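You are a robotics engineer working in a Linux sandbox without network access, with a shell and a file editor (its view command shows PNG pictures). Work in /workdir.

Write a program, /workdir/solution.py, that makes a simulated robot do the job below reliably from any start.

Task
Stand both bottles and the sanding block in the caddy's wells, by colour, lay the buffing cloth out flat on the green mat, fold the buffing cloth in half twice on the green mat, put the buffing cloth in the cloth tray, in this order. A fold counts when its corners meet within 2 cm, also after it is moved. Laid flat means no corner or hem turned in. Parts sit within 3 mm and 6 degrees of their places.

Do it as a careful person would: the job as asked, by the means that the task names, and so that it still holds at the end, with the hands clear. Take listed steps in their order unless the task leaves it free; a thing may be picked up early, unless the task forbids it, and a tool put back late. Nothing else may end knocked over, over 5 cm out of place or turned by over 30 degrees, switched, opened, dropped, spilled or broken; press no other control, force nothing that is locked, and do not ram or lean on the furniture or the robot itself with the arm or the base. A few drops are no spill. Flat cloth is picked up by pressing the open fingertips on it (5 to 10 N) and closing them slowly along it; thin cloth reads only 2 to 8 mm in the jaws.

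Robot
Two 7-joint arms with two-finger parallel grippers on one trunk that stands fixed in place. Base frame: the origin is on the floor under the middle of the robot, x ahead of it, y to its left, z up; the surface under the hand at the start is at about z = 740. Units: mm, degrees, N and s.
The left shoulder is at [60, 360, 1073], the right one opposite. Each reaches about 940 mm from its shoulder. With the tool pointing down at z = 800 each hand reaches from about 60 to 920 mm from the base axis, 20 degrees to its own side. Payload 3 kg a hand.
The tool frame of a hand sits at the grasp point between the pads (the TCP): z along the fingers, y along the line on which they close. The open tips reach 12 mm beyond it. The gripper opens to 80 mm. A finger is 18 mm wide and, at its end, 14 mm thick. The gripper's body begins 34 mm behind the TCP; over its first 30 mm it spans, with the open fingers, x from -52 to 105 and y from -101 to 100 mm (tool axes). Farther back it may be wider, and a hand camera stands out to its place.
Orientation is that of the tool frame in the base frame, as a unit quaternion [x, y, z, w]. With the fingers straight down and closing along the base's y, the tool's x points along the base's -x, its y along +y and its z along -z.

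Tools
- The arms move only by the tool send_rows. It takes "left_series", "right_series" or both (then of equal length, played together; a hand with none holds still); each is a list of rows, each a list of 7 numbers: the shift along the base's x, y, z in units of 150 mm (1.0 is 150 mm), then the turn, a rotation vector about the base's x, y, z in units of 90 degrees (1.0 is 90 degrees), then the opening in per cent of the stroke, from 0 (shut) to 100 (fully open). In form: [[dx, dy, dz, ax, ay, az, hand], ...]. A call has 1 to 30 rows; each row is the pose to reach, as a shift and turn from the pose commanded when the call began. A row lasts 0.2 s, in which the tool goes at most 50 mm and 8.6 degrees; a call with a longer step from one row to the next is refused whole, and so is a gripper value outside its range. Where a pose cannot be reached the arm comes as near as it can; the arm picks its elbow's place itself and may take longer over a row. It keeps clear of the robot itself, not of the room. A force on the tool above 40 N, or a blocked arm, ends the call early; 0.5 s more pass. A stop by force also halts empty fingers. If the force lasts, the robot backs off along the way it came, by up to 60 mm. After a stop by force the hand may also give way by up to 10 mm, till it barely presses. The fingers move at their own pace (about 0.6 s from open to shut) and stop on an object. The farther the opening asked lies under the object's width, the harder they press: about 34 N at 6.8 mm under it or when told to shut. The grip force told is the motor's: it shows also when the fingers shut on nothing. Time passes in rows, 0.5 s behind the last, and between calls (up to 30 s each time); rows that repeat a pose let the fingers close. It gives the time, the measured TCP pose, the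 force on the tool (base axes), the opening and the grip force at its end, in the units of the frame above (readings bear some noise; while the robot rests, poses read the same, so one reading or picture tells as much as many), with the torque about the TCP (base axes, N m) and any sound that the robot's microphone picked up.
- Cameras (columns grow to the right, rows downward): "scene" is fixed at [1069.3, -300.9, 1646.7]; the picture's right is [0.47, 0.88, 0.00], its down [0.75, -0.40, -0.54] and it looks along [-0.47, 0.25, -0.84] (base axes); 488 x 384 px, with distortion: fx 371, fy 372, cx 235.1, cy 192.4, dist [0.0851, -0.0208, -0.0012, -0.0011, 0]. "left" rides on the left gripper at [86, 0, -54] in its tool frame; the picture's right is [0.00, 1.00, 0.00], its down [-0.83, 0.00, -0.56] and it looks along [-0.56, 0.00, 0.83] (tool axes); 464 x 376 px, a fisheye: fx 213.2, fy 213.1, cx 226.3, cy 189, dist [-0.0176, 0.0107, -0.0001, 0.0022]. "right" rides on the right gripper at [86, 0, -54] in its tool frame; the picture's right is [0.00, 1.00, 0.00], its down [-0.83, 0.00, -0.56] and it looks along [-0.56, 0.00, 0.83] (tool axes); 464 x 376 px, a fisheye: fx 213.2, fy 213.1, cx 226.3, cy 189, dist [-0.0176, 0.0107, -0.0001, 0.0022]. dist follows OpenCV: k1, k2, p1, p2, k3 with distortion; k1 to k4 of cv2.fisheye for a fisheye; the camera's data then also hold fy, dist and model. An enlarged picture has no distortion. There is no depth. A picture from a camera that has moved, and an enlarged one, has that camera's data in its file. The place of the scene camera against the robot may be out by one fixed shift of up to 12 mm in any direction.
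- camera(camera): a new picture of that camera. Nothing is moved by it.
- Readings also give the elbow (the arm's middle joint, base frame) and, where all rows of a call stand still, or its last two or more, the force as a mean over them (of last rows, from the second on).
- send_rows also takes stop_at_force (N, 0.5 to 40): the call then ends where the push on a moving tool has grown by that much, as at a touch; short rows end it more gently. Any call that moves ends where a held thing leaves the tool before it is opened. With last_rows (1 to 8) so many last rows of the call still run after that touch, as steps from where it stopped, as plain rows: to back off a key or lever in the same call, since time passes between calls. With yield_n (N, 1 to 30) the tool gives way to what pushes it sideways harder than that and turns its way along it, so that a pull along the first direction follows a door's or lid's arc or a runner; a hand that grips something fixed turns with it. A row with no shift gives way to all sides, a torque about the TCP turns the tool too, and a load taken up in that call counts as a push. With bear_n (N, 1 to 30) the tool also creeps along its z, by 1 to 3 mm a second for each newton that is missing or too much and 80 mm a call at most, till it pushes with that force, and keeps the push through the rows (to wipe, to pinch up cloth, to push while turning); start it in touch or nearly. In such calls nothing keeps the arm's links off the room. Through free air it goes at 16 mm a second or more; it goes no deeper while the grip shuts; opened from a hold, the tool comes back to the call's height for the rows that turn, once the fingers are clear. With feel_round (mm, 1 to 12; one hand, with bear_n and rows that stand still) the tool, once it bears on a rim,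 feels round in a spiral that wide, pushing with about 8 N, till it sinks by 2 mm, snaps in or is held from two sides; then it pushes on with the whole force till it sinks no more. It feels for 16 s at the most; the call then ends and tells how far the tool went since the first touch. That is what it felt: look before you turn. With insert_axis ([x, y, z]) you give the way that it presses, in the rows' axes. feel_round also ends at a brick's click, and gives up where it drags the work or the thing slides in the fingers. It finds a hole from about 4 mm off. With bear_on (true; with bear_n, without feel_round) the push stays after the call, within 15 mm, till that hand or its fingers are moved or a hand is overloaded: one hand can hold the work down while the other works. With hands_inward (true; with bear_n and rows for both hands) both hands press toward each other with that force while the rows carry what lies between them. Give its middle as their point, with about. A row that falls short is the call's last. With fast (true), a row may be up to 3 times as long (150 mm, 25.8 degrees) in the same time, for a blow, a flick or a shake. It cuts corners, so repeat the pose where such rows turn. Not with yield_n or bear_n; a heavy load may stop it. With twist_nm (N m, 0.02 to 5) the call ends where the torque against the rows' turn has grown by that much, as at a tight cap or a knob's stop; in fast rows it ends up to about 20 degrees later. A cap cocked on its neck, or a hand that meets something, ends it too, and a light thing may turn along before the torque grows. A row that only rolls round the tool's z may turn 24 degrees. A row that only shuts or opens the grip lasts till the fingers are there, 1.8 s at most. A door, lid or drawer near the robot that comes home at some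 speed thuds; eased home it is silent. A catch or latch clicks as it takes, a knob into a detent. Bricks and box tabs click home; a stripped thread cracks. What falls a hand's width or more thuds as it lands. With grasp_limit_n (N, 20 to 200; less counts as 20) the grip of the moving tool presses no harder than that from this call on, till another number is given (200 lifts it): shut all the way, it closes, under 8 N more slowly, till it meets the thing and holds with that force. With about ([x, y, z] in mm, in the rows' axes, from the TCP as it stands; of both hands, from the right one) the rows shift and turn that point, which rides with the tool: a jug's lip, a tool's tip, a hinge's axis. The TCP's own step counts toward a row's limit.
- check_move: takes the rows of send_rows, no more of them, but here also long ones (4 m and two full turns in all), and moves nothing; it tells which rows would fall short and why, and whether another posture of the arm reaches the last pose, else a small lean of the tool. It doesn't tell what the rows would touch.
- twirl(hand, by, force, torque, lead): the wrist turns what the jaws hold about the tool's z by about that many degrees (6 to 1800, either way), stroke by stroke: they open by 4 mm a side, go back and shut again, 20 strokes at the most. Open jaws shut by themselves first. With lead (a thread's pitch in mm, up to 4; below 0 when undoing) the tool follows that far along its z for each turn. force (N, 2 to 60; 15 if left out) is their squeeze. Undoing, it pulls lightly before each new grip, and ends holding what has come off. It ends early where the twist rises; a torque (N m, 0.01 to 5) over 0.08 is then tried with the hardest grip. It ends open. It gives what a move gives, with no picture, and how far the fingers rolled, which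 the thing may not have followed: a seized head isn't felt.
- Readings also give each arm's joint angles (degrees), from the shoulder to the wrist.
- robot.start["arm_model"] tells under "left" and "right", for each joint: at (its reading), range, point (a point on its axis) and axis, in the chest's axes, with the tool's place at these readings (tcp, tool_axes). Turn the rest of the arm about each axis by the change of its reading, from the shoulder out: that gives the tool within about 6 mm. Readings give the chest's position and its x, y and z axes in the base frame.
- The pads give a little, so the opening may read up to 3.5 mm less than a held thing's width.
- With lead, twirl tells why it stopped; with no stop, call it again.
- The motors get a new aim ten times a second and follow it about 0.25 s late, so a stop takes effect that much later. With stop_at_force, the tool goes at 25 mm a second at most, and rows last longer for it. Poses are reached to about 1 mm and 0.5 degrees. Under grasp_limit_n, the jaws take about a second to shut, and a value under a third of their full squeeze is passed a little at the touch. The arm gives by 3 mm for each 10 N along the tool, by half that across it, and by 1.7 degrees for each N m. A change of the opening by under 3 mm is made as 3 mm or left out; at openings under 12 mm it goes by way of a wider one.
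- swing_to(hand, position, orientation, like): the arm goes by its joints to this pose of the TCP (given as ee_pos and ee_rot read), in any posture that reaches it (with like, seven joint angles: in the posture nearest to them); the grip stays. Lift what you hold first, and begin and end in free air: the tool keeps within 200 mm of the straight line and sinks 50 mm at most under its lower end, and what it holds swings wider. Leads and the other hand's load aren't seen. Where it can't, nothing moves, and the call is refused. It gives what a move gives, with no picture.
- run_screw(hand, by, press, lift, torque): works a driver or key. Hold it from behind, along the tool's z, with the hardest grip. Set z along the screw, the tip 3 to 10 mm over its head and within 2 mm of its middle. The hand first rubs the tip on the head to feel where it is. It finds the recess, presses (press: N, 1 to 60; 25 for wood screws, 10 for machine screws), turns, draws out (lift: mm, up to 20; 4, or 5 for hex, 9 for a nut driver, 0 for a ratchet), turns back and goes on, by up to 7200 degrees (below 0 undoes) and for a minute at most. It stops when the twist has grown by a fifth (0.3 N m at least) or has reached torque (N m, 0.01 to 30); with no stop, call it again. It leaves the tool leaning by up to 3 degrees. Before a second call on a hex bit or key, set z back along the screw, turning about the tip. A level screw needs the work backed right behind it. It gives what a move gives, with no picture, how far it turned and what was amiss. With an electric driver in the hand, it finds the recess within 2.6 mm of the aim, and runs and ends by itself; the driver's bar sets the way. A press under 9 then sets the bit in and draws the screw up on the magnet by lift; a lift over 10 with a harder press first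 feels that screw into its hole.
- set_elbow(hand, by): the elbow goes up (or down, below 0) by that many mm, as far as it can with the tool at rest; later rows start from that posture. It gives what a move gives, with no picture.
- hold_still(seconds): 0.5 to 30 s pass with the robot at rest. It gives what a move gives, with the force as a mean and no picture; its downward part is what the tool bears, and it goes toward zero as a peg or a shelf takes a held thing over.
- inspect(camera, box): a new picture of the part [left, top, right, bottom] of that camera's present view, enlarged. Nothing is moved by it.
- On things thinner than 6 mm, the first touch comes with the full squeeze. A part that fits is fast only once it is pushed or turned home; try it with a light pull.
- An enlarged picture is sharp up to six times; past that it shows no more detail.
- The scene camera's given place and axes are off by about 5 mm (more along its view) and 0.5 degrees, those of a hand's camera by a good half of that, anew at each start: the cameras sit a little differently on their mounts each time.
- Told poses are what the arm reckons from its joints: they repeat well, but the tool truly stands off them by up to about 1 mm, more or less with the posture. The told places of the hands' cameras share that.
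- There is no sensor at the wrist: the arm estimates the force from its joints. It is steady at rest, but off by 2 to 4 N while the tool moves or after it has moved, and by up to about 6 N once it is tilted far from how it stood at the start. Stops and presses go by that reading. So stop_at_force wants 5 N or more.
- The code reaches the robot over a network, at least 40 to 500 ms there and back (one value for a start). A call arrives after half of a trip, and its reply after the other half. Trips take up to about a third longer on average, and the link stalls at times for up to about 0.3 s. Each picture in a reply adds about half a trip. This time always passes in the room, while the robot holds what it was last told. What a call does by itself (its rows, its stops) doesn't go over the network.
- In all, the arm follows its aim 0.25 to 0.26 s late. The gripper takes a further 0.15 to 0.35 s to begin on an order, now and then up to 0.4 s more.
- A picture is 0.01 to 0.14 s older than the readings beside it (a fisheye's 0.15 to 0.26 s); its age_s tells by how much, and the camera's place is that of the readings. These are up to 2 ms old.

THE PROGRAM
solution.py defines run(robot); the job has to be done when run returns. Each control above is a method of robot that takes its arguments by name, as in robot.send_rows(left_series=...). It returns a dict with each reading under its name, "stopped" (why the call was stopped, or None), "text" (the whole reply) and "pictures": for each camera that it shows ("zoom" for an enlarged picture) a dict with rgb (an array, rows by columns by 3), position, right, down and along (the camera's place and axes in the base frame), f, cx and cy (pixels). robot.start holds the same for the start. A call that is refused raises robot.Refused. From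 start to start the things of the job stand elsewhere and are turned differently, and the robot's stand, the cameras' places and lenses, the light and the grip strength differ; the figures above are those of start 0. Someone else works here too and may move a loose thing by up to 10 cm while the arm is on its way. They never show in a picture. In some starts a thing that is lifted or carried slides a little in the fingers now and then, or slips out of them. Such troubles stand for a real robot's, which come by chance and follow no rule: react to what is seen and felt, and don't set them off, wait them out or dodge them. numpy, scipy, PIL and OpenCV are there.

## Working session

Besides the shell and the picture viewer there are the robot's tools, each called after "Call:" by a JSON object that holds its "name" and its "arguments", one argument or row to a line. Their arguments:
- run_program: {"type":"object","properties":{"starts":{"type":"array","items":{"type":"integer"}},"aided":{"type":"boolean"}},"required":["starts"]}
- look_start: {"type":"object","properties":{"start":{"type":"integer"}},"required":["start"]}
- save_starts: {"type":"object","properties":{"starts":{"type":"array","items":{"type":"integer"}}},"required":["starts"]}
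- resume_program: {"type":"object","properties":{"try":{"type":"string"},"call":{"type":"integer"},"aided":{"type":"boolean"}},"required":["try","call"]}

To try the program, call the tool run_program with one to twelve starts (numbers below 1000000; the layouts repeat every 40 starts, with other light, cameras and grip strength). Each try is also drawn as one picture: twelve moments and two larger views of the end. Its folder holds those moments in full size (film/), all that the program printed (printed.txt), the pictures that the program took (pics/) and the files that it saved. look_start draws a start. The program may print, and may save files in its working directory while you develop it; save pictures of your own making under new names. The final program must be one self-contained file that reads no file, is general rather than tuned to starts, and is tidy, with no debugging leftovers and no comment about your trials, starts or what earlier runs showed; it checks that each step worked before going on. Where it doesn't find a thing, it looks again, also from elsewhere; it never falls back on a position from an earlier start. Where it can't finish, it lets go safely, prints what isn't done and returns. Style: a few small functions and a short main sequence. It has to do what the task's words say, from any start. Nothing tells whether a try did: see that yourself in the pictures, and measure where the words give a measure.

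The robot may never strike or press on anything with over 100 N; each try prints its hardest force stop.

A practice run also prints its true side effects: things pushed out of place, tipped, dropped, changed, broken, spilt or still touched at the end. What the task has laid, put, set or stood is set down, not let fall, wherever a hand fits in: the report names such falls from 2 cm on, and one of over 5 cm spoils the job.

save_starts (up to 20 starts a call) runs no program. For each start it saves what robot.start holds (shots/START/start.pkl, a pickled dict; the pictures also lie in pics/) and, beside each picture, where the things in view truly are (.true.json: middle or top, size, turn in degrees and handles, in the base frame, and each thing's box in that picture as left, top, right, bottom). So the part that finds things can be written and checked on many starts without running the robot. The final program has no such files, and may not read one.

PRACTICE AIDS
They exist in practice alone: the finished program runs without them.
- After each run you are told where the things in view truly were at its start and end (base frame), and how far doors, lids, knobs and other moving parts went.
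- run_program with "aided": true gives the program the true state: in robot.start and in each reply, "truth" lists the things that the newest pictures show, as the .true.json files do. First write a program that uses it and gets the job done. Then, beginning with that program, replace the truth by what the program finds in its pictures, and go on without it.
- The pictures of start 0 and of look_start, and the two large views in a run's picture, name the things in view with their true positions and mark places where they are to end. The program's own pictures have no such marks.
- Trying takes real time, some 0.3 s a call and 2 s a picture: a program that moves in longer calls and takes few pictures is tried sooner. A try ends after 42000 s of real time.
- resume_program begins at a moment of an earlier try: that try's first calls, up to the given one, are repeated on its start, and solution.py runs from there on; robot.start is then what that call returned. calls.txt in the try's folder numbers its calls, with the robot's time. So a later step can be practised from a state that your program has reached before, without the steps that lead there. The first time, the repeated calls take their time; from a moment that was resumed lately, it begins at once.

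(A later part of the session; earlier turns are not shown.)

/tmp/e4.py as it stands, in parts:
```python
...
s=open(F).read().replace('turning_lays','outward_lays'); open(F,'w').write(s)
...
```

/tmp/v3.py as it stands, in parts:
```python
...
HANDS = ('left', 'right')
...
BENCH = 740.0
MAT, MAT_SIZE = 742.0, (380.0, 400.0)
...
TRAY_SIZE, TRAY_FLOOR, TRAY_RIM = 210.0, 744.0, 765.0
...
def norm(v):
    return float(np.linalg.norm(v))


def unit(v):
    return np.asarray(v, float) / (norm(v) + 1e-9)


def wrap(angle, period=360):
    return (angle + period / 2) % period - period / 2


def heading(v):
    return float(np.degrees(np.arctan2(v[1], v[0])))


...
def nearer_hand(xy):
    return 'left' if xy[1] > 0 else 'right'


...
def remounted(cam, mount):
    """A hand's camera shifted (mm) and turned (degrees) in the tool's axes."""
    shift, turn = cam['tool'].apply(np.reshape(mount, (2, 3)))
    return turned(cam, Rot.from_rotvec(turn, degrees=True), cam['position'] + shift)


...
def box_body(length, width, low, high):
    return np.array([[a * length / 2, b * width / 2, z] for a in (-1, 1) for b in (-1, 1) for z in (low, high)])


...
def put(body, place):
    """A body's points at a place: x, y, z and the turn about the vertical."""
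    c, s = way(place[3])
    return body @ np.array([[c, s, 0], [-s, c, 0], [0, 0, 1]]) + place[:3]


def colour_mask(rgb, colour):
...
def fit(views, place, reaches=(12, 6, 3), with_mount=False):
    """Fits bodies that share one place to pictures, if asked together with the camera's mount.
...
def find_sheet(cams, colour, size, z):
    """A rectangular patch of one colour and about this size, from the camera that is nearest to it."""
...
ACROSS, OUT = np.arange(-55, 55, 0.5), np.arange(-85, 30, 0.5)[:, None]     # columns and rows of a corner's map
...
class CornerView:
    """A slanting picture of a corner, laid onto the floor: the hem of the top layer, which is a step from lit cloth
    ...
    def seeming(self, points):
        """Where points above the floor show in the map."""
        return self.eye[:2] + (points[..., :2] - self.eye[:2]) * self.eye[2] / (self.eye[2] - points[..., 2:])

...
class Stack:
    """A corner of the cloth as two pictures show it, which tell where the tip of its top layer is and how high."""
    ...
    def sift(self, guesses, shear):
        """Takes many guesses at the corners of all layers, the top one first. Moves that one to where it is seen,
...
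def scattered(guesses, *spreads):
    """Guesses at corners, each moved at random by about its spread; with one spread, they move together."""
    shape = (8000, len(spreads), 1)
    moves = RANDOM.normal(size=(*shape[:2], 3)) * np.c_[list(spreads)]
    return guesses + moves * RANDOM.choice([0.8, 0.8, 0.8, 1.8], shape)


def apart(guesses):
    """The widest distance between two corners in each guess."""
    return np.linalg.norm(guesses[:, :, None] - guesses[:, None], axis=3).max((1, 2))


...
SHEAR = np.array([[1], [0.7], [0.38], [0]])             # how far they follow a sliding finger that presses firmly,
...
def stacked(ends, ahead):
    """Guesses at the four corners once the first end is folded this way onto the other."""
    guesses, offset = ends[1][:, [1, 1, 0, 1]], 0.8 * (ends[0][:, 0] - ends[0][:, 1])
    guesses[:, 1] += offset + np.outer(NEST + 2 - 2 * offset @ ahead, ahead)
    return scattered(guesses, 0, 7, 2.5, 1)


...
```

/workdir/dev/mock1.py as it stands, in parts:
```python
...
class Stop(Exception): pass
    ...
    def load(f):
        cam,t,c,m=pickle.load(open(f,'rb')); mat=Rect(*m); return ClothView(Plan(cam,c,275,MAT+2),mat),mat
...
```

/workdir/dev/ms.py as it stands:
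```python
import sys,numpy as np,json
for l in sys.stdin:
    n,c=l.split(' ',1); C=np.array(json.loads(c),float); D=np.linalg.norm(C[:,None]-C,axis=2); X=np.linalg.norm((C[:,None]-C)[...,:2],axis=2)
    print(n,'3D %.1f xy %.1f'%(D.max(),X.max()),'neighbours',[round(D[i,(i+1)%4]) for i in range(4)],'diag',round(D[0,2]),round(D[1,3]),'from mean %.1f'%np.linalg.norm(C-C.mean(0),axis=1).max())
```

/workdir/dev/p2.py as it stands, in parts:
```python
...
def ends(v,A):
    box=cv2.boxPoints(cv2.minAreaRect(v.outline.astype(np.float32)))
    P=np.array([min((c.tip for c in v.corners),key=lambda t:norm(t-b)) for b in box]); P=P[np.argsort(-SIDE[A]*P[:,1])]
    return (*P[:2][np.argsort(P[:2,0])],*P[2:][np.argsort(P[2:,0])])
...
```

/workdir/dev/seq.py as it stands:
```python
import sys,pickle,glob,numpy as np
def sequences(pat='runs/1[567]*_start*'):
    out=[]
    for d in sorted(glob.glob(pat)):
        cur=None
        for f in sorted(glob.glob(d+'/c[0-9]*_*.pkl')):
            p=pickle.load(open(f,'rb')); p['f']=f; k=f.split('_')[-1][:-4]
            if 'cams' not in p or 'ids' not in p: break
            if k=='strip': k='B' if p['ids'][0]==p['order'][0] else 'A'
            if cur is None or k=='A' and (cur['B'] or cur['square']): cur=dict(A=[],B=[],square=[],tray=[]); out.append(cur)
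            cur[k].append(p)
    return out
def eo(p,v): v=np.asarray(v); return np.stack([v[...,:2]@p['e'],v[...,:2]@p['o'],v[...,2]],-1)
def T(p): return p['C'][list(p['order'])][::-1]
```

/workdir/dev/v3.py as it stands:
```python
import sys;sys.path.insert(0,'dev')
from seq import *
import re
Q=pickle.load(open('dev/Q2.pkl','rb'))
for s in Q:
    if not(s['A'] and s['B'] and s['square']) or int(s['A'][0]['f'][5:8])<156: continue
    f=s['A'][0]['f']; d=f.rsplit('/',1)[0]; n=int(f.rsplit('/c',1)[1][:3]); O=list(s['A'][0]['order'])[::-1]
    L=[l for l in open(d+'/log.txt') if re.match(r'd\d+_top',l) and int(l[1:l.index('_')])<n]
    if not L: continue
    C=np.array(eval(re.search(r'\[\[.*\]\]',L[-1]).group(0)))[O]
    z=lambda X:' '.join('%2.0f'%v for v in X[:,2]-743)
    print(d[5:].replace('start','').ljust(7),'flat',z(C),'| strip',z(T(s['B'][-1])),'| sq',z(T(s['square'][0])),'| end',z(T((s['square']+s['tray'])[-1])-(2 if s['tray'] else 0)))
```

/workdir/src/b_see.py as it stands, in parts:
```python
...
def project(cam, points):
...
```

```bash
cd /workdir && python3 dev/ms.py <<'EOF'
30 [[621.0, 336.0, 750.0], [617.0, 341.0, 749.0], [619.0, 347.0, 752.0], [614.0, 333.0, 754.0]]
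266 [[682.0, -188.0, 756.0], [692.0, -189.0, 750.0], [688.0, -194.0, 747.0], [696.0, -193.0, 760.0]]
268 [[720.0, 382.0, 762.0], [720.0, 377.0, 756.0], [723.0, 381.0, 748.0], [720.0, 378.0, 745.0]]
271 [[562.0, -160.0, 749.0], [564.0, -154.0, 745.0], [570.0, -145.0, 748.0], [563.0, -149.0, 745.0]]
32 [[677.0, -355.0, 745.0], [674.0, -362.0, 748.0], [679.0, -356.0, 754.0], [677.0, -361.0, 760.0]]
33 [[649.0, -246.0, 747.0], [647.0, -250.0, 747.0], [650.0, -249.0, 763.0], [655.0, -240.0, 745.0]]
34 [[740.0, 383.0, 756.0], [740.0, 367.0, 751.0], [728.0, 388.0, 746.0], [738.0, 371.0, 745.0]]
35 [[626.0, 338.0, 753.0], [628.0, 331.0, 746.0], [629.0, 331.0, 745.0], [625.0, 339.0, 745.0]]
36 [[691.0, 359.0, 751.0], [693.0, 366.0, 763.0], [692.0, 363.0, 745.0], [695.0, 360.0, 750.0]]
37 [[520.0, 343.0, 746.0], [516.0, 353.0, 752.0], [521.0, 345.0, 753.0], [549.0, 341.0, 751.0]]
38 [[739.0, -202.0, 757.0], [742.0, -193.0, 754.0], [746.0, -196.0, 746.0], [742.0, -196.0, 745.0]]
39 [[520.0, -509.0, 748.0], [523.0, -508.0, 745.0], [524.0, -502.0, 746.0], [519.0, -497.0, 753.0]]
EOF
```

```text
30 3D 15.0 xy 14.9 neighbours [6, 7, 15, 9] diag 11 10 from mean 7.9
266 3D 15.4 xy 14.9 neighbours [12, 7, 15, 15] diag 12 11 from mean 9.6
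268 3D 17.5 xy 5.0 neighbours [8, 9, 5, 17] diag 14 11 from mean 9.6
271 3D 17.0 xy 17.0 neighbours [7, 11, 9, 12] diag 17 5 from mean 8.8
32 3D 16.2 xy 7.8 neighbours [8, 10, 8, 16] diag 9 12 from mean 8.6
33 3D 20.7 xy 12.8 neighbours [4, 16, 21, 9] diag 16 13 from mean 12.8
34 3D 24.7 xy 24.2 neighbours [17, 25, 20, 16] diag 16 7 from mean 14.1
35 3D 11.0 xy 8.9 neighbours [10, 1, 9, 8] diag 11 9 from mean 6.7
36 3D 18.3 xy 7.3 neighbours [14, 18, 7, 4] diag 7 14 from mean 11.5
37 3D 35.1 xy 35.1 neighbours [12, 9, 28, 29] diag 7 35 from mean 23.0
38 3D 14.4 xy 9.5 neighbours [10, 9, 4, 14] diag 14 9 from mean 9.0
39 3D 14.2 xy 12.0 neighbours [4, 6, 10, 13] diag 8 14 from mean 9.0
```

```bash
cd /workdir && cat dev/u2.py; tail -60 runs/201_start37/calls.txt | awk '{printf "%s %s %s; ", $1,$2,$4}'; ls runs/201_start37/pics | tail -30 | tr '\n' ' '; ls dev/u*.py; head -c 1500 dev/u3.py
```

```text
"""montage of the raw pictures of a run between two times: u2.py run t0 t1 [size] [cols]"""
import sys,glob,numpy as np,cv2
run=sys.argv[1]; a,b=float(sys.argv[2]),float(sys.argv[3]); S=int(sys.argv[4]) if len(sys.argv)>4 else 260; k=int(sys.argv[5]) if len(sys.argv)>5 else 6
_c=[float(l.split()[1]) for l in open(f'runs/{run}/calls.txt') if l.split()[3] in ('camera','inspect')]; T=dict(zip(sorted({int(f.split('/')[-1].split('_')[0]) for f in glob.glob(f'runs/{run}/pics/*.png')})[1:],_c)); tiles=[]
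for f in sorted(glob.glob(f'runs/{run}/pics/*.png'),key=lambda f:int(f.split('/')[-1].split('_')[0])):
    n=int(f.split('/')[-1].split('_')[0])
    if a<=T.get(n,-1)<=b:
        im=cv2.imread(f); s=S/max(im.shape[:2]); im=cv2.resize(im,None,fx=s,fy=s,interpolation=cv2.INTER_AREA); t=np.zeros((S,S,3),np.uint8); t[:im.shape[0],:im.shape[1]]=im[:S,:S]
        cv2.putText(t,f'{n} {T[n]:.0f}s',(2,S-5),0,.5,(255,255,255),1); tiles.append(t)
print(len(tiles)); tiles+=[0*tiles[0]]*(-len(tiles)%k); cv2.imwrite('dev/m1.png',np.vstack([np.hstack(tiles[i:i+k]) for i in range(0,len(tiles),k)]))
347 823.8 send_rows; 348 827.1 send_rows; 349 827.3 inspect; 350 829.0 send_rows; 351 829.2 inspect; 352 832.6 send_rows; 353 834.2 swing_to; 354 837.6 send_rows; 355 839.5 send_rows; 356 841.8 send_rows; 357 842.9 send_rows; 358 847.1 send_rows; 359 848.4 send_rows; 360 852.1 send_rows; 361 857.2 send_rows; 362 859.1 send_rows; 363 861.4 send_rows; 364 862.5 send_rows; 365 866.2 send_rows; 366 867.5 send_rows; 367 871.6 send_rows; 368 871.8 inspect; 369 873.6 send_rows; 370 873.8 inspect; 371 877.8 send_rows; 372 880.5 send_rows; 373 880.6 inspect; 374 884.2 send_rows; 375 884.3 inspect; 376 889.4 send_rows; 377 891.5 send_rows; 378 893.5 send_rows; 379 894.6 send_rows; 380 896.0 send_rows; 381 896.8 send_rows; 382 898.1 send_rows; 383 899.0 send_rows; 384 900.3 send_rows; 385 903.7 send_rows; 386 906.1 send_rows; 387 912.8 send_rows; 388 915.6 send_rows; 389 917.6 send_rows; 390 919.4 send_rows; 391 925.9 send_rows; 392 926.0 inspect; 393 928.8 send_rows; 394 929.0 inspect; 395 930.8 send_rows; 396 931.0 inspect; 397 933.3 send_rows; 398 935.2 send_rows; 399 937.4 send_rows; 400 941.7 send_rows; 401 943.7 send_rows; 402 946.0 send_rows; 403 946.2 inspect; 404 947.9 send_rows; 405 948.1 inspect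; 406 951.8 send_rows; 361_zoom.json 361_zoom.png 363_zoom.json 363_zoom.png 366_zoom.json 366_zoom.png 396_zoom.json 396_zoom.png 399_zoom.json 399_zoom.png 401_zoom.json 401_zoom.png 419_zoom.json 419_zoom.png 421_zoom.json 421_zoom.png 424_zoom.json 424_zoom.png 427_zoom.json 427_zoom.png 444_zoom.json 444_zoom.png 446_zoom.json 446_zoom.png 449_zoom.json 449_zoom.png 456_zoom.json 456_zoom.png 458_zoom.json 458_zoom.png dev/u1.py
dev/u2.py
dev/u3.py
dev/u4.py
dev/u5.py
dev/u6.py
dev/u7.py
dev/u8.py
dev/u9.py
import sys;sys.path.insert(0,'dev');sys.path.insert(0,'.')
from seq import *
from solution import *
exec(open('src_bak176/d2_stack.py').read())
Q=[s for s in sequences('runs/1[567]*_start*') if s['A'] or s['square']]
for s in Q:
    for k in s:
        for p in s[k]:
            V=[]
            for cam in p['cams']:
                c,inw,floor=p['c'],p['inward'],p['floor']
                places,hems=hem_map(cam,c,inw,floor)
                uv = project(cam, np.c_[places.reshape(-1, 2), np.full(hems.size, floor)]).astype(np.float32).reshape(places.shape)
                rgb=cv2.remap(cam['rgb'], uv, None, cv2.INTER_LINEAR, borderMode=cv2.BORDER_REPLICATE)
                rows, covered = np.arange(len(hems))[:, None], 0; L=[]; H=hems
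                for _ in range(3):
                    passed = ndimage.shift(np.cumsum(np.clip(2 * hems - 0.6, 0, 1), axis=0), (5, 0), order=0)
                    score, cell, path = trace_corner(np.maximum(hems * (0.6 + 0.4 * np.exp(-passed / 1.5)), covered))
                    L.append((score,cell,path))
                    hems = hems * np.maximum.accumulate((rows > path + 12) | ((rows >= path) & (hems < 0.3)), axis=0)
                    covered = 0.45 * (np.abs(rows - path) <= 2)
                V.append(dict(rgb=rgb,hems=(H*255).astype(np.uint8),L=L,eye=np.array(cam['position'])))
            p['V']=V; del p['cams'],p['cam']
pickle.dump(Q,open('dev/Q.pkl','wb')); print(len(Q),sum(len(s[k]) for s in Q for k in s))
```

```bash
cd /workdir && python3 dev/u2.py 201_start37 815 960 330 5
```

```text
12
```

View /workdir/dev/m1.png

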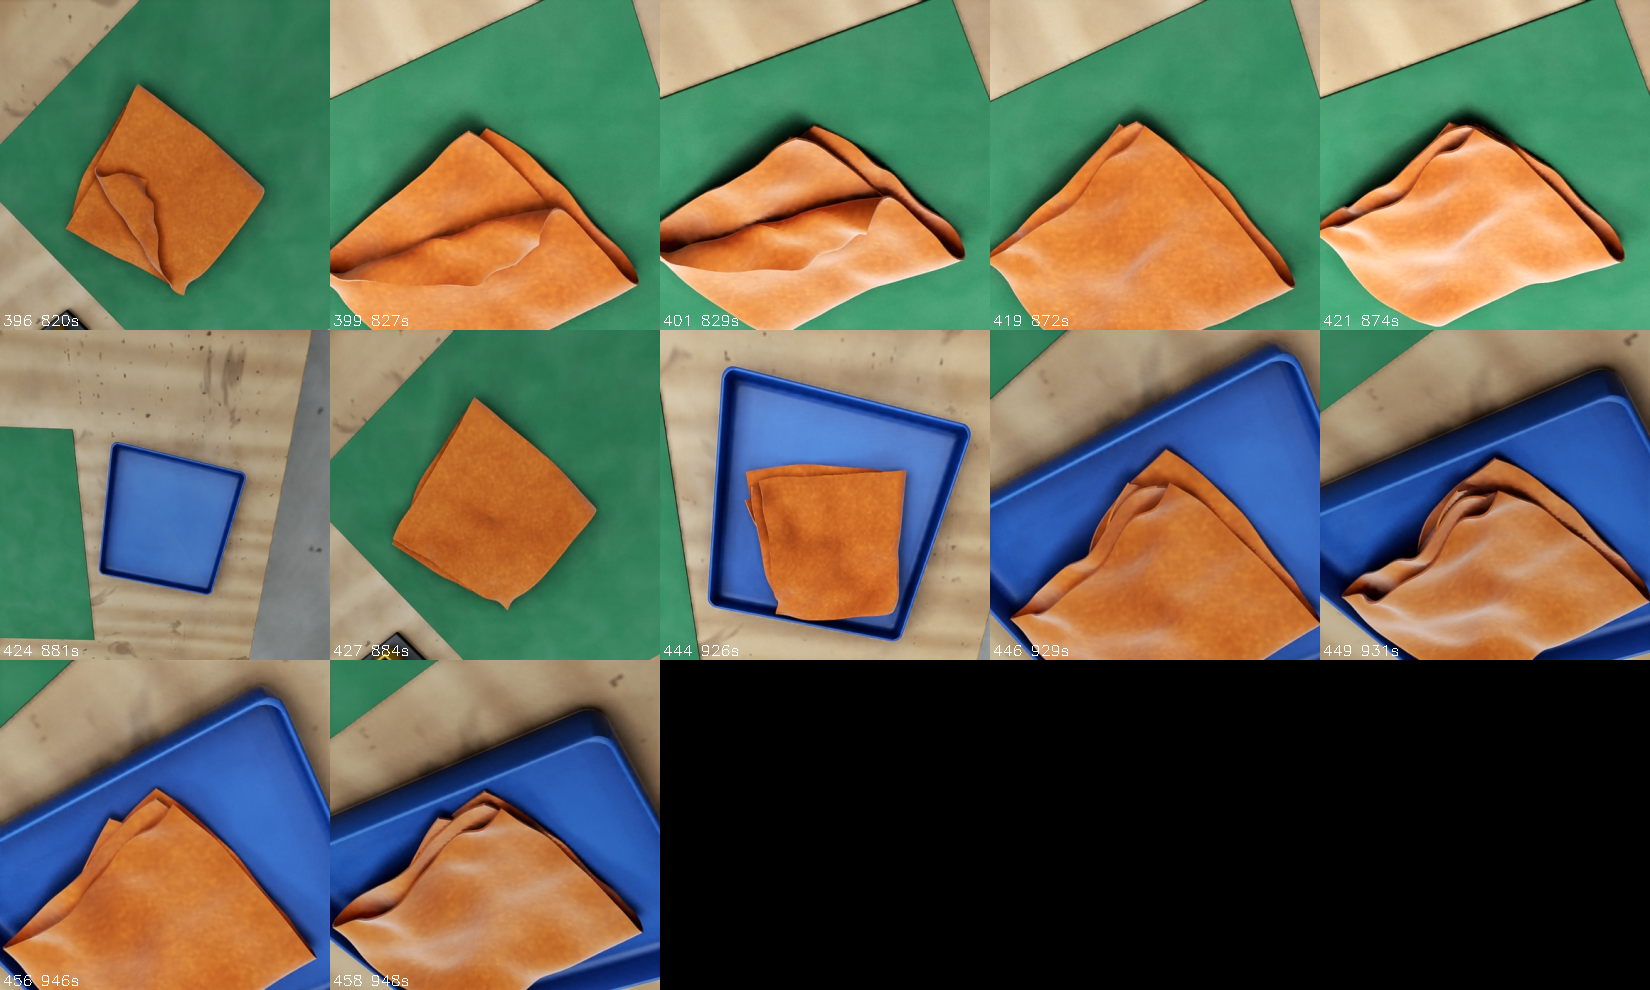

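```bash
cd /workdir && python3 dev/u2.py 201_start34 640 800 330 5; cp dev/m1.png dev/m2.png; python3 dev/u2.py 201_start33 2560 2740 330 5
```

```text
17
20
```

View /workdir/dev/m2.png

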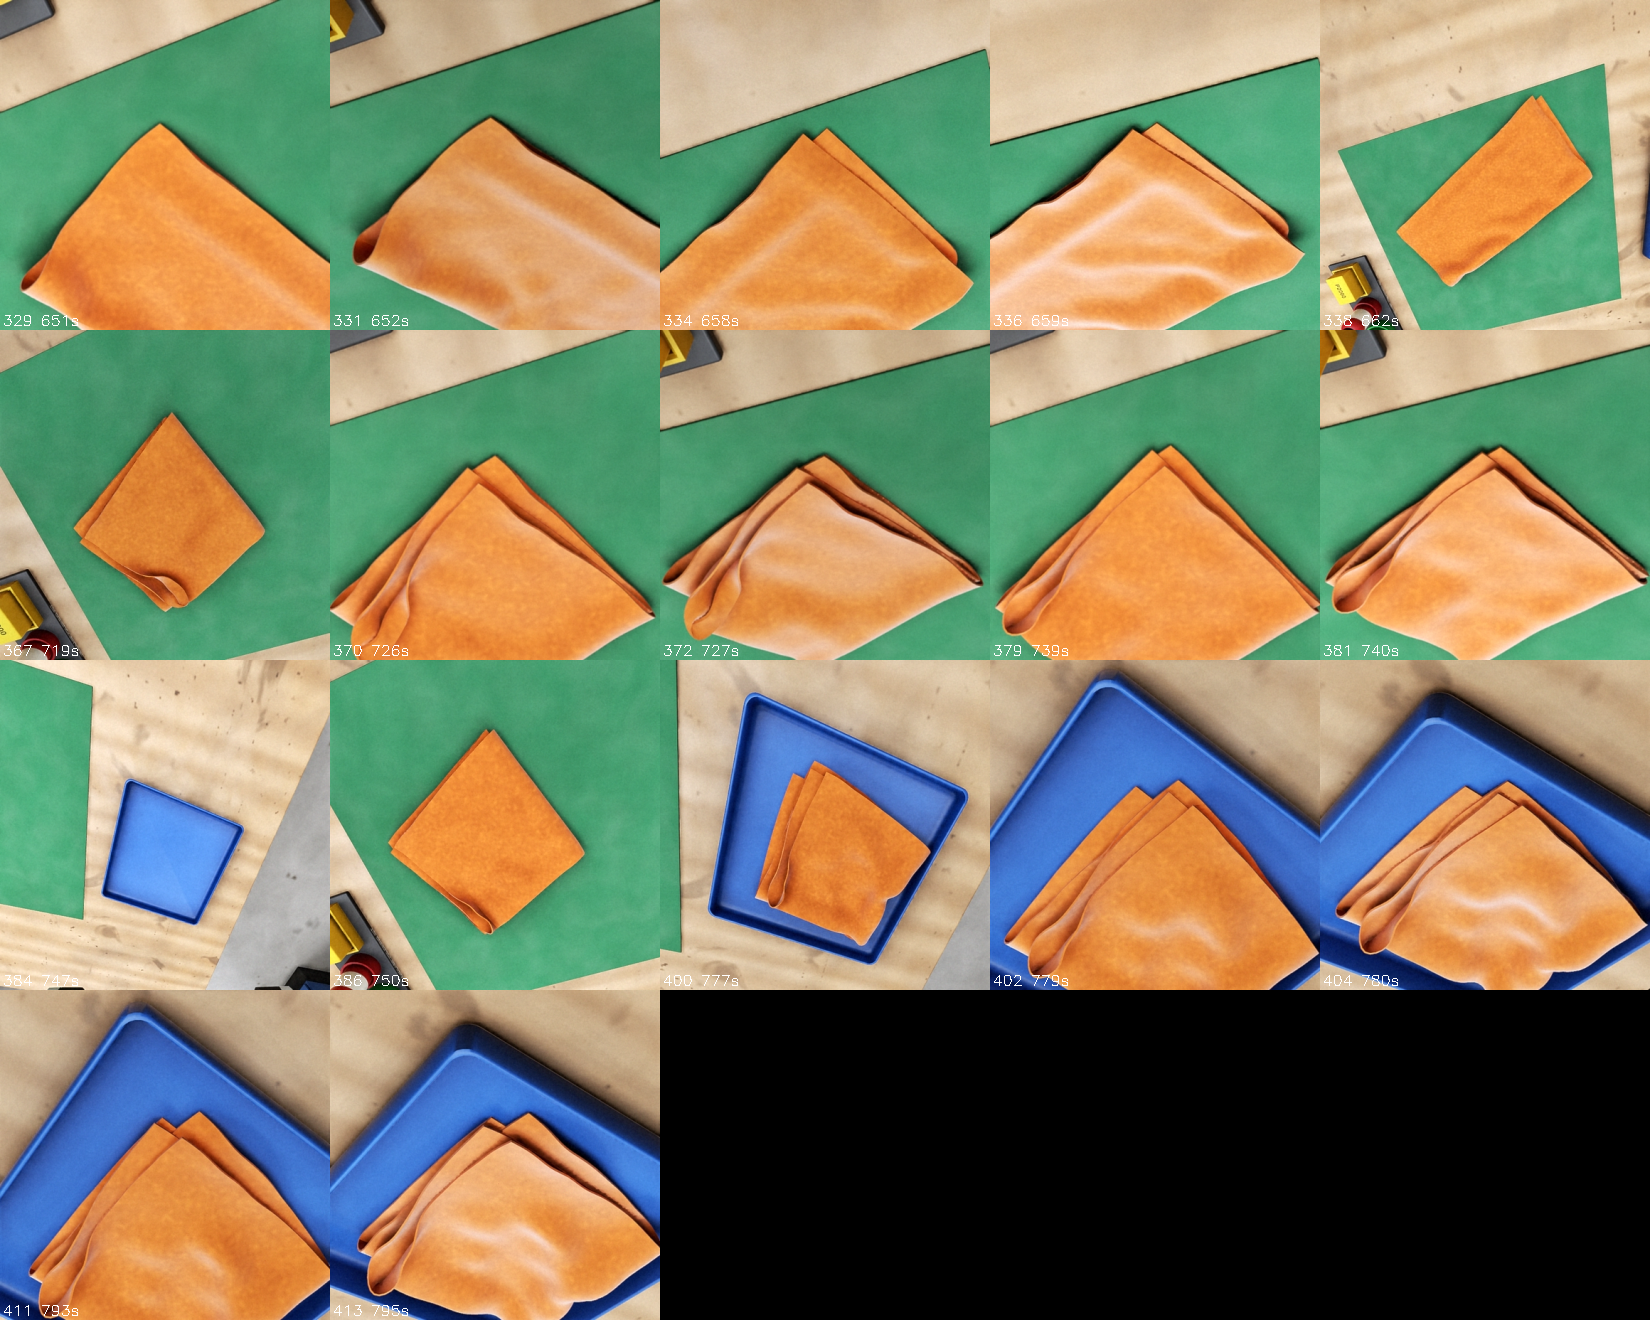

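View /workdir/dev/m1.png

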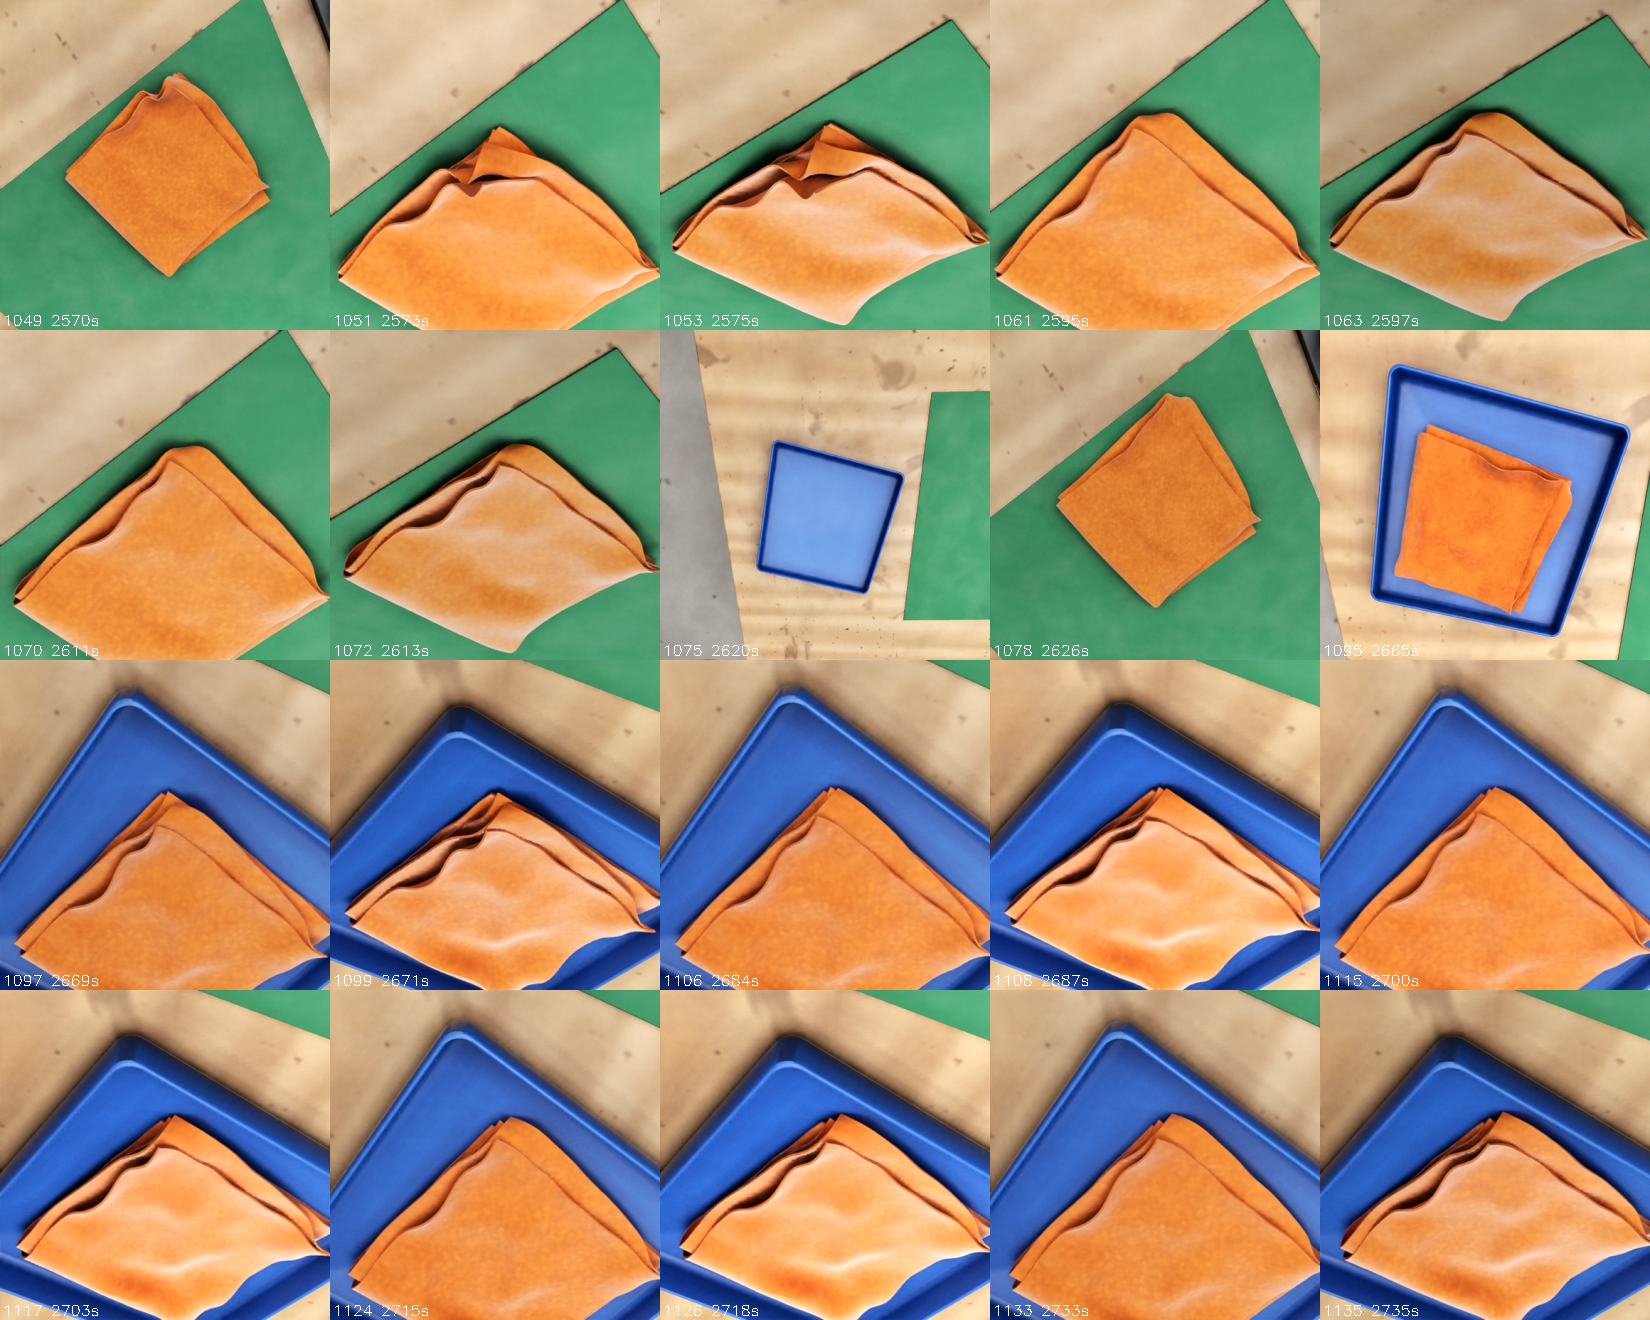

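```bash
cd /workdir && ls -t dev/*.py | head -12; cat dev/seq.py; grep -l "sift" dev/*.py | xargs ls -t | head -4; f=$(grep -l "sift" dev/*.py | xargs ls -t | head -1); cat $f; ls -la dev/*.pkl /tmp/*.pkl 2>/dev/null; ls runs/*/c*_tray.pkl | wc -l; ls runs/*/c*_square.pkl | wc -l; ls runs/*/c*_strip.pkl | wc -l; free -g | head -2
```

```text
dev/mock1.py
dev/u1.py
dev/u2.py
dev/ms.py
dev/wrap.py
dev/z10.py
dev/z9.py
dev/q.py
dev/z8.py
dev/z7.py
dev/z6.py
dev/z5.py
import sys,pickle,glob,numpy as np
def sequences(pat='runs/1[567]*_start*'):
    out=[]
    for d in sorted(glob.glob(pat)):
        cur=None
        for f in sorted(glob.glob(d+'/c[0-9]*_*.pkl')):
            p=pickle.load(open(f,'rb')); p['f']=f; k=f.split('_')[-1][:-4]
            if 'cams' not in p or 'ids' not in p: break
            if k=='strip': k='B' if p['ids'][0]==p['order'][0] else 'A'
            if cur is None or k=='A' and (cur['B'] or cur['square']): cur=dict(A=[],B=[],square=[],tray=[]); out.append(cur)
            cur[k].append(p)
    return out
def eo(p,v): v=np.asarray(v); return np.stack([v[...,:2]@p['e'],v[...,:2]@p['o'],v[...,2]],-1)
def T(p): return p['C'][list(p['order'])][::-1]
runs
src_bak201
solution.py
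dev
-rw-r--r-- 1 agent agent   3675832 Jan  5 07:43 /tmp/R.pkl
-rw-r--r-- 1 agent agent   1707577 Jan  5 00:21 /tmp/X.pkl
-rw-r--r-- 1 agent agent    250889 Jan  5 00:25 /tmp/Y.pkl
-rw-r--r-- 1 agent agent    203261 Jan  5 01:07 /tmp/Y2.pkl
-rw-r--r-- 1 agent agent  60583916 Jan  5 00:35 /tmp/Z.pkl
-rw-r--r-- 1 agent agent     10000 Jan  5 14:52 /tmp/t30.pkl
-rw-r--r-- 1 agent agent 227125052 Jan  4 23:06 dev/Q.pkl
-rw-r--r-- 1 agent agent 451879045 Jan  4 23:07 dev/Q2.pkl
344
440
906
               total        used        free      shared  buff/cache   available
Mem:               3           0           3           0           0           3cat: runs: Is a directory
```

```bash
cd /workdir && sed -n '/^def view_pose/,/^def /p;/^def picture/,/^def /p' src/b_see.py; cat > dev/r1.py <<'EOF'
"""precompute Stack objects of all corner views"""
import sys,glob,json,pickle,numpy as np,cv2
sys.path.insert(0,'/tmp'); import v3; from v3 import *
cv2.setNumThreads(1)
def mk(cams,c,inw,floor):
    it=iter(cams); v3.look_at_corner=lambda *a:next(it); S=Stack(None,c,inw,floor); d=dict(S.__dict__); V=[]
    places=S.origin+ACROSS[:,None]*S.axes[0]+OUT[...,None]*S.axes[1]
    for v,cam in zip(S.views,cams[::-1]):
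        uv=project(cam,places.reshape(-1,3)).astype(np.float32).reshape(len(OUT),-1,2)
        V.append(dict(v.__dict__,between=np.packbits(v.between),jpg=cv2.imencode('.jpg',cv2.remap(cam['rgb'],uv,None,cv2.INTER_LINEAR,borderMode=cv2.BORDER_REPLICATE)[...,::-1])[1]))
    d['views']=V; return d
def dev(d):
    out=[];cur=None
    for f in sorted(glob.glob(d+'/c[0-9]*_*.pkl')):
        p=pickle.load(open(f,'rb')); p['f']=f; k=f.split('_')[-1][:-4]
        if 'cams' not in p or 'ids' not in p or len(p['cams'])!=2: break
        if k=='strip': k='B' if p['ids'][0]==p['order'][0] else 'A'
        if cur is None or k in 'AB' and (cur['tray'] or cur['square'] or int(f.split('/c')[-1][:3])>last+4): cur=dict(A=[],B=[],square=[],tray=[]); out.append(cur)
        last=int(f.split('/c')[-1][:3])
        p['S']=mk(p.pop('cams'),p['c'],p['inward'],p['floor']); p.pop('cam',0); p['T']=p['C'][list(p['ids'])][::-1]; cur[k].append(p)
    return out
if __name__=='__main__':
    from multiprocessing import Pool
    D=sorted({f.rsplit('/',1)[0] for f in glob.glob('runs/*/c*_square.pkl')})
    Q=[s for o in Pool(2).map(dev,D,4) for s in o]; pickle.dump(Q,open('dev/S.pkl','wb')); print(len(Q),{k:sum(len(s[k]) for s in Q) for k in Q[0]})
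EOF
rm dev/Q.pkl dev/Q2.pkl; time OMP_NUM_THREADS=1 python3 dev/r1.py
```

```text
def picture(rig, hand, points=None):
    """A picture of a hand's camera; with points, an enlarged one of the part that holds them."""
    if points is None:
        cam = rig.robot.camera(camera=hand)['pictures'][hand]
    else:
        start = rig.robot.start
        whole = turned(start['pictures'][hand], rig.rot(hand) * Rot.from_quat(start[hand + '_ee_rot']).inv(),
                       rig.pos(hand) + rig.rot(hand).apply(LENS))
        size, uv = np.array(whole['rgb'].shape[1::-1]), project(whole, points)
        low, high = np.clip(uv.min(0), 0, size - 24), np.clip(uv.max(0) + 1, 24, size)
        box = [int(v) for v in (*low, *np.maximum(high, low + 24))]
        cam = rig.robot.inspect(camera=hand, box=box)['pictures']['zoom']
    return remounted(dict(cam, tool=rig.rot(hand)), rig.mount[hand])


def view_pose(target, distance, yaw, lean=(0, 0), slant=18):
def view_pose(target, distance, yaw, lean=(0, 0), slant=18):
    """A pose from which the hand's camera sees the target at this slant against the fingers."""
    q = pose((0, 0), 0, yaw, lean)
    sight = np.array([-np.sin(np.radians(slant)), 0, np.cos(np.radians(slant))])
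    q[:3] = np.asarray(target) - tool_rot(q).apply(LENS + distance * sight)
    return q


def hsv(rgb):
177 {'A': 397, 'B': 372, 'square': 412, 'tray': 310}
real	0m37.956s
user	1m0.960s
sys	0m1.972s
```

```bash
cd /workdir && cat src/b_see.py | sed -n 1,40p; ls runs/201_start37/pics | head -8 | tr '\n' ' '; cat runs/201_start37/pics/458_zoom.json | tr -d '\n ' ; echo; sed -n 400,404p runs/201_start37/calls.txt | cut -c1-300; ls runs/201_start37
```

```text
# ---------------------------------------------------------------- cameras

def project(cam, points):
    d = np.atleast_2d(np.asarray(points, float)) - cam['position']
    x, y, z = d @ cam['right'], d @ cam['down'], d @ cam['along']
    k = cam.get('dist')
    if k is not None and cam.get('model') == 'fisheye':
        r = np.hypot(x, y) + 1e-9
        t = np.arctan2(r, z)
        scale = t * np.polyval([k[3], k[2], k[1], k[0], 1], t * t) / r
        a, b = x * scale, y * scale
    else:
        a, b = x / np.maximum(z, 1), y / np.maximum(z, 1)
        if k is not None:
            r2 = np.minimum(a * a + b * b, 2.0)
            scale = np.polyval([k[4], k[1], k[0], 1], r2)
            a, b = (a * scale + 2 * k[2] * a * b + k[3] * (r2 + 2 * a * a),
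                    b * scale + k[2] * (r2 + 2 * b * b) + 2 * k[3] * a * b)
    return np.stack([cam['f'] * a + cam['cx'], cam.get('fy', cam['f']) * b + cam['cy']], 1)


def turned(cam, turn, position):
    return dict(cam, position=position, **{a: turn.apply(np.array(cam[a])) for a in ('right', 'down', 'along')})


def remounted(cam, mount):
    """A hand's camera shifted (mm) and turned (degrees) in the tool's axes."""
    shift, turn = cam['tool'].apply(np.reshape(mount, (2, 3)))
    return turned(cam, Rot.from_rotvec(turn, degrees=True), cam['position'] + shift)


def picture(rig, hand, points=None):
    """A picture of a hand's camera; with points, an enlarged one of the part that holds them."""
    if points is None:
        cam = rig.robot.camera(camera=hand)['pictures'][hand]
    else:
        start = rig.robot.start
        whole = turned(start['pictures'][hand], rig.rot(hand) * Rot.from_quat(start[hand + '_ee_rot']).inv(),
000_left.json 000_left.png 000_right.json 000_right.png 000_scene.json 000_scene.png 002_left.json 002_left.png {"position":[402.7,177.1,955.1],"right":[-0.8307,0.5566,-0.0042],"down":[0.4569,0.6863,0.566],"along":[0.318,0.4682,-0.8244],"f":760.1,"cx":229.1,"cy":41.7,"age_s":0.194}
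400 941.7 s send_rows
401 943.7 s send_rows
402 946.0 s send_rows
403 946.2 s inspect
404 947.9 s send_rows
calls.txt
film
film.png
pics
printed.txt
solution.py
```

```bash
cd /workdir && cat > dev/r2.py <<'EOF'
"""corner views of unaided runs"""
import sys; sys.path.insert(0,'dev'); from r1 import *
def load(f):
    c=json.load(open(f)); return {k:np.array(v) if isinstance(v,list) else v for k,v in c.items()}
def unaided(d):
    F=sorted(glob.glob(d+'/pics/*_zoom.json'),key=lambda f:int(f.split('/')[-1].split('_')[0])); C=[load(f) for f in F]
    ax=lambda c:Rot.from_matrix(np.array([c['right'],c['down'],c['along']]).T)
    rel={h:Rot.from_quat([0,1,0,0]).inv()*ax(load(f'{d}/pics/000_{h}.json')) for h in HANDS}; mount={h:np.zeros(6) for h in HANDS}
    cam=lambda i,h:remounted(dict(C[i],tool=ax(C[i])*rel[h].inv(),rgb=cv2.imread(F[i][:-4]+'png')[...,::-1].copy()),mount[h])
    def target(i,h,dist,slant): return C[i]['position']+(ax(C[i])*rel[h].inv()).apply([-dist*np.sin(np.radians(slant)),0,dist*np.cos(np.radians(slant))])
    i0=[i for i in range(len(C)-6) if np.ptp([target(i+k,HANDS[k//3],(442,338,494)[k%3],18) for k in range(6)],axis=0).max()<25]
    if not i0: print('no mat',d); return []
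    for k,h in enumerate(HANDS):
        cams=[cam(i0[0]+3*k+j,h) for j in range(3)]; m=find_sheet(cams[2:],'green',MAT_SIZE,MAT) if 0 else None
        views=[(c,colour_mask(c['rgb'],'green'),box_body(*MAT_SIZE,0,2)) for c in cams]; t=target(i0[0],'left',442,18)
        if not k: pl=max((fit(views,[*t[:2],BENCH,a],(32,16,8)) for a in (-8,0,8)),key=lambda r:r[1])[0]
        pl,share,mo=fit(views,pl,(16,8,4,2),with_mount=True); mount[h]=mo
    out=[];cur=None;last=-9
    for i in range(i0[0],len(C)-1):
        if abs(C[i]['position'][2]-1019)<3 and abs(C[i+1]['position'][2]-956)<3:
            inw=unit((C[i]['position']-C[i+1]['position'])[:2]); c=C[i]['position'][:2]+130*inw; h=nearer_hand(c); cams=[cam(i,h),cam(i+1,h)]
            tray=norm(c-pl[:2])>200 and colour_mask(cams[0]['rgb'],'blue').mean()>.1
            if tray: k='tray'
            elif i-last>2: k='square' if cur and i-last==4 and k in 'AB' and abs(wrap(heading(inw)-heading(cur['B'][0]['inward'])))<45 and not (i+3<len(C) and abs(C[i+3]['position'][2]-956)<3 and norm(C[i+3]['position']-C[i+1]['position'])>200) else 'B'
            if k=='B' and i-last>2: cur=dict(A=[],B=[],square=[],tray=[]); out.append(cur)
            elif k in 'AB': k='B' if norm(c-cur['B'][0]['c'])<100 else 'A'
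            last=i; cur[k].append(dict(f=F[i],c=c,inward=inw,S=mk(cams,c,inw,TRAY_FLOOR if tray else MAT)))
    print(d,pl.round(),round(share,2),[''.join(k[0]*len(s[k]) for k in s) for s in out])
    return out
if __name__=='__main__':
    from multiprocessing import Pool
    import os
    D=sorted(d for a in sys.argv[1:] for d in glob.glob(f'runs/{a}_start*')); U=pickle.load(open('dev/U.pkl','rb')) if os.path.exists('dev/U.pkl') else {}
    U.update(zip(D,Pool(2).map(unaided,D,1))); pickle.dump(U,open('dev/U.pkl','wb'))
EOF
time OMP_NUM_THREADS=1 python3 dev/r2.py 199 200 201
```

```text
runs/199_start248 [728. 127. 740.   9.] 0.96 ['AABB', 'AAABBBssssss', 'AAAABBBsstt']
runs/200_start22 [702.  38. 740.  -3.] 0.94 ['ABBss', 'AAAABB', 'AABBsstt']
runs/200_start25 [744.  -1. 740.   7.] 0.97 ['AABstt']
runs/200_start26 [752. 102. 740.  10.] 0.94 ['AABBssstt']
runs/200_start28 [726.  62. 740. -10.] 0.98 ['AAABBsssttt', 'AABBBsssttt']
no mat runs/200_start30
runs/200_start31 [708. 168. 740.  12.] 0.97 ['AABBsssttt', 'AABssss', 'AABssstttt']
runs/201_start268 [726.  60. 740. -10.] 0.95 ['AABB', 'ABB', 'AABssttt']
runs/201_start32 [682. -69. 740.   1.] 0.99 ['AABBssstt']
runs/201_start34 [730.  59. 740. -10.] 0.93 ['AABBsstt']
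runs/201_start35 [650.  32. 740.  -2.] 0.97 ['AABBsstt']
runs/201_start37 [640.  80. 740.   5.] 1.0 ['AABBsstt']
runs/201_start38 [734.  95. 740.   2.] 0.99 ['AABBsstt']
runs/199_start251 [698. 151. 740.  -2.] 0.98 ['AABBstt']
runs/200_start20 [656.  89. 740.  -5.] 0.99 ['AABssstt']
runs/200_start21 [683.   6. 740.  -8.] 0.97 ['AABBsstttt']
runs/200_start23 [ 699. -124.  740.   -5.] 0.95 ['AABsst']
runs/200_start24 [704. -82. 740.  -7.] 0.99 ['AAABBBsssstt', 'ABBssstttt']
runs/200_start27 [677.  36. 740.   2.] 0.97 ['AABBsssttttt', 'ABBsssttt']
runs/200_start29 [719.  17. 740.  -3.] 0.98 ['AABBstt']
runs/201_start266 [752. 102. 740.  10.] 0.93 ['AAABBBssss', 'AAABBssss', 'ABBBsstt']
runs/201_start271 [708. 167. 740.  11.] 0.97 ['AABssssttt']
runs/201_start30 [674.   1. 740.   7.] 0.95 ['AABBsssttttt']
runs/201_start33 [669.  32. 740.   4.] 0.96 ['ABBssss', 'AABsssttttt']
runs/201_start36 [639.  73. 740.   4.] 0.99 ['AAAABBssssss', 'ABBssstt']
runs/201_start39 [ 709. -158.  740.    1.] 0.96 ['AABBssss', 'AABBsstt']
real	0m16.009s
user	0m27.796s
sys	0m1.148s
```

```bash
cd /workdir && cat > dev/r3.py <<'EOF'
import sys,pickle,numpy as np,cv2,importlib
sys.path.insert(0,'/tmp')
import v3; from v3 import *
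Q=pickle.load(open('dev/S.pkl','rb')); U=pickle.load(open('dev/U.pkl','rb'))
END={'199_start248':20.7,'200_start20':17.1,'200_start21':16.5,'200_start22':19.4,'200_start26':21.8,'200_start27':23.8,'200_start28':21.3,'201_start30':15,'201_start266':15.4,'201_start268':17.5,'201_start271':17,'201_start32':16.2,'201_start33':20.7,'201_start34':24.7,'201_start35':11,'201_start36':18.3,'201_start37':35.1,'201_start38':14.4,'201_start39':14.2}
def obj(p,M=v3):
    S=M.Stack.__new__(M.Stack); S.__dict__.update(p['S']); S.views=[]
    for d in p['S']['views']:
        v=M.CornerView.__new__(M.CornerView); v.__dict__.update(d); v.between=np.unpackbits(d['between'])[:len(OUT)*len(ACROSS)].reshape(len(OUT),-1)>0; S.views.append(v)
        if hasattr(v,'more'): v.more()
    return S
def tile(p,M=v3,G=None,k=1,txt='',z=1.5):
    S=obj(p,M); v=S.views[k]; im=cv2.resize(cv2.imdecode(v.jpg,1),None,fx=z,fy=z); px=lambda a:(int((a[0]+55)*2*z),int((a[1]+85)*2*z))
    cols=[(255,255,255),(0,255,255),(255,255,0),(0,0,0)]
    if 'T' in p:
        for c,col in zip(v.seeming((p['T']-S.origin)@S.axes.T),cols[::3] if len(p['T'])==2 else cols): cv2.circle(im,px(c),3,col,1)
    if G is not None:
        for c,col in zip(v.seeming((G-S.origin)@S.axes.T),cols[::3] if len(G)==2 else cols): cv2.drawMarker(im,px(c),col,1,7)
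    for t in getattr(v,'tips',[]): cv2.circle(im,px(t),7,(255,0,255),1)
    im=im[int(70*z):]; cv2.putText(im,txt,(2,im.shape[0]-4),0,.42,(255,255,255),1); return im
def mont(t,k=5,f='dev/m1.png'):
    t=list(t); t+=[0*t[0]]*(-len(t)%k); cv2.imwrite(f,np.vstack([np.hstack(t[i:i+k]) for i in range(0,len(t),k)]))
def frame(s):
    a,b=s['A'][-1]['c'],s['B'][-1]['c']; return np.array([*unit(b-a),0])
def replay(s,M,seed=0):
    """returns per observation (kind, p, mean guess, apart percentiles)"""
    M.RANDOM=np.random.default_rng(seed); R=np.random.default_rng(1); out=[]; ends=[]
    def note(k,i,G): out.append((k,i,G.mean(0),np.percentile(M.apart(G),(50,80)),np.median(M.apart(G[...,:2])),len(np.unique(G[:,-1,0]))))
    for k in 'AB':
        G=M.scattered([*s[k][0]['c'],MAT],0,5)
        for i,p in enumerate(s[k]): G=obj(p,M).sift(M.scattered(G,*M.__dict__.get('N1',(0,1.5))),M.SHEAR[::3]); note(k,i,G)
        ends.append(G)
    G=M.stacked(ends,frame(s))
    for k in ('square','tray'):
        for i,p in enumerate(s[k]):
            if k=='tray' and not i:
                q=s['square'][-1]; G=G-M.SHORT*frame(s)
                old,new=(q['T'][3,:2],p['T'][3,:2]+R.normal(0,3,2)) if 'T' in p else (G[:,3,:2].mean(0),p['c'])
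                G=put((G-[*old,MAT]).reshape(-1,3),[*new,TRAY_FLOOR,heading(p['inward'])-heading(q['inward'])]).reshape(G.shape)
                G=M.scattered(M.scattered(G,5),*M.__dict__.get('N3',(0,4,2,0)))
            G=obj(p,M).sift(M.scattered(G,*M.__dict__.get('N2',(0,3,2,1.2))),M.SHEAR); note(k,i,G)
    return out
GOOD=[s for s in Q if s['A'] and s['B'] and s['square'] and all(norm(s[k][0]['c']-s[k][0]['T'][1,:2])<20 for k in 'AB')]
if __name__=='__main__':
    import collections,time
    print(len(GOOD),collections.Counter(s['A'][0]['f'][5:8] for s in GOOD))
    t=[];t0=time.time()
    for r in ('201_start34','201_start37','200_start27','201_start266'):
        s=U['runs/'+r][-1]; o=replay(s,v3)
        t+=[tile(s[k][i],v3,G,1,f'{r[9:]} {k}{i} {a[0]:.0f}/{a[1]:.0f} n{n}') for k,i,G,a,x,n in [[e for e in o if e[0]=='B'][-1]]+o[-4:]]
    mont(t); print(time.time()-t0)
EOF
python3 dev/r3.py
```

```text
146 Counter({'186': 26, '123': 19, '198': 15, '195': 12, '153': 10, '163': 10, '197': 10, '170': 9, '172': 9, '179': 9, '152': 5, '156': 5, '118': 1, '119': 1, '120': 1, '121': 1, '171': 1, '178': 1, '194': 1})
1.2836625576019287
```

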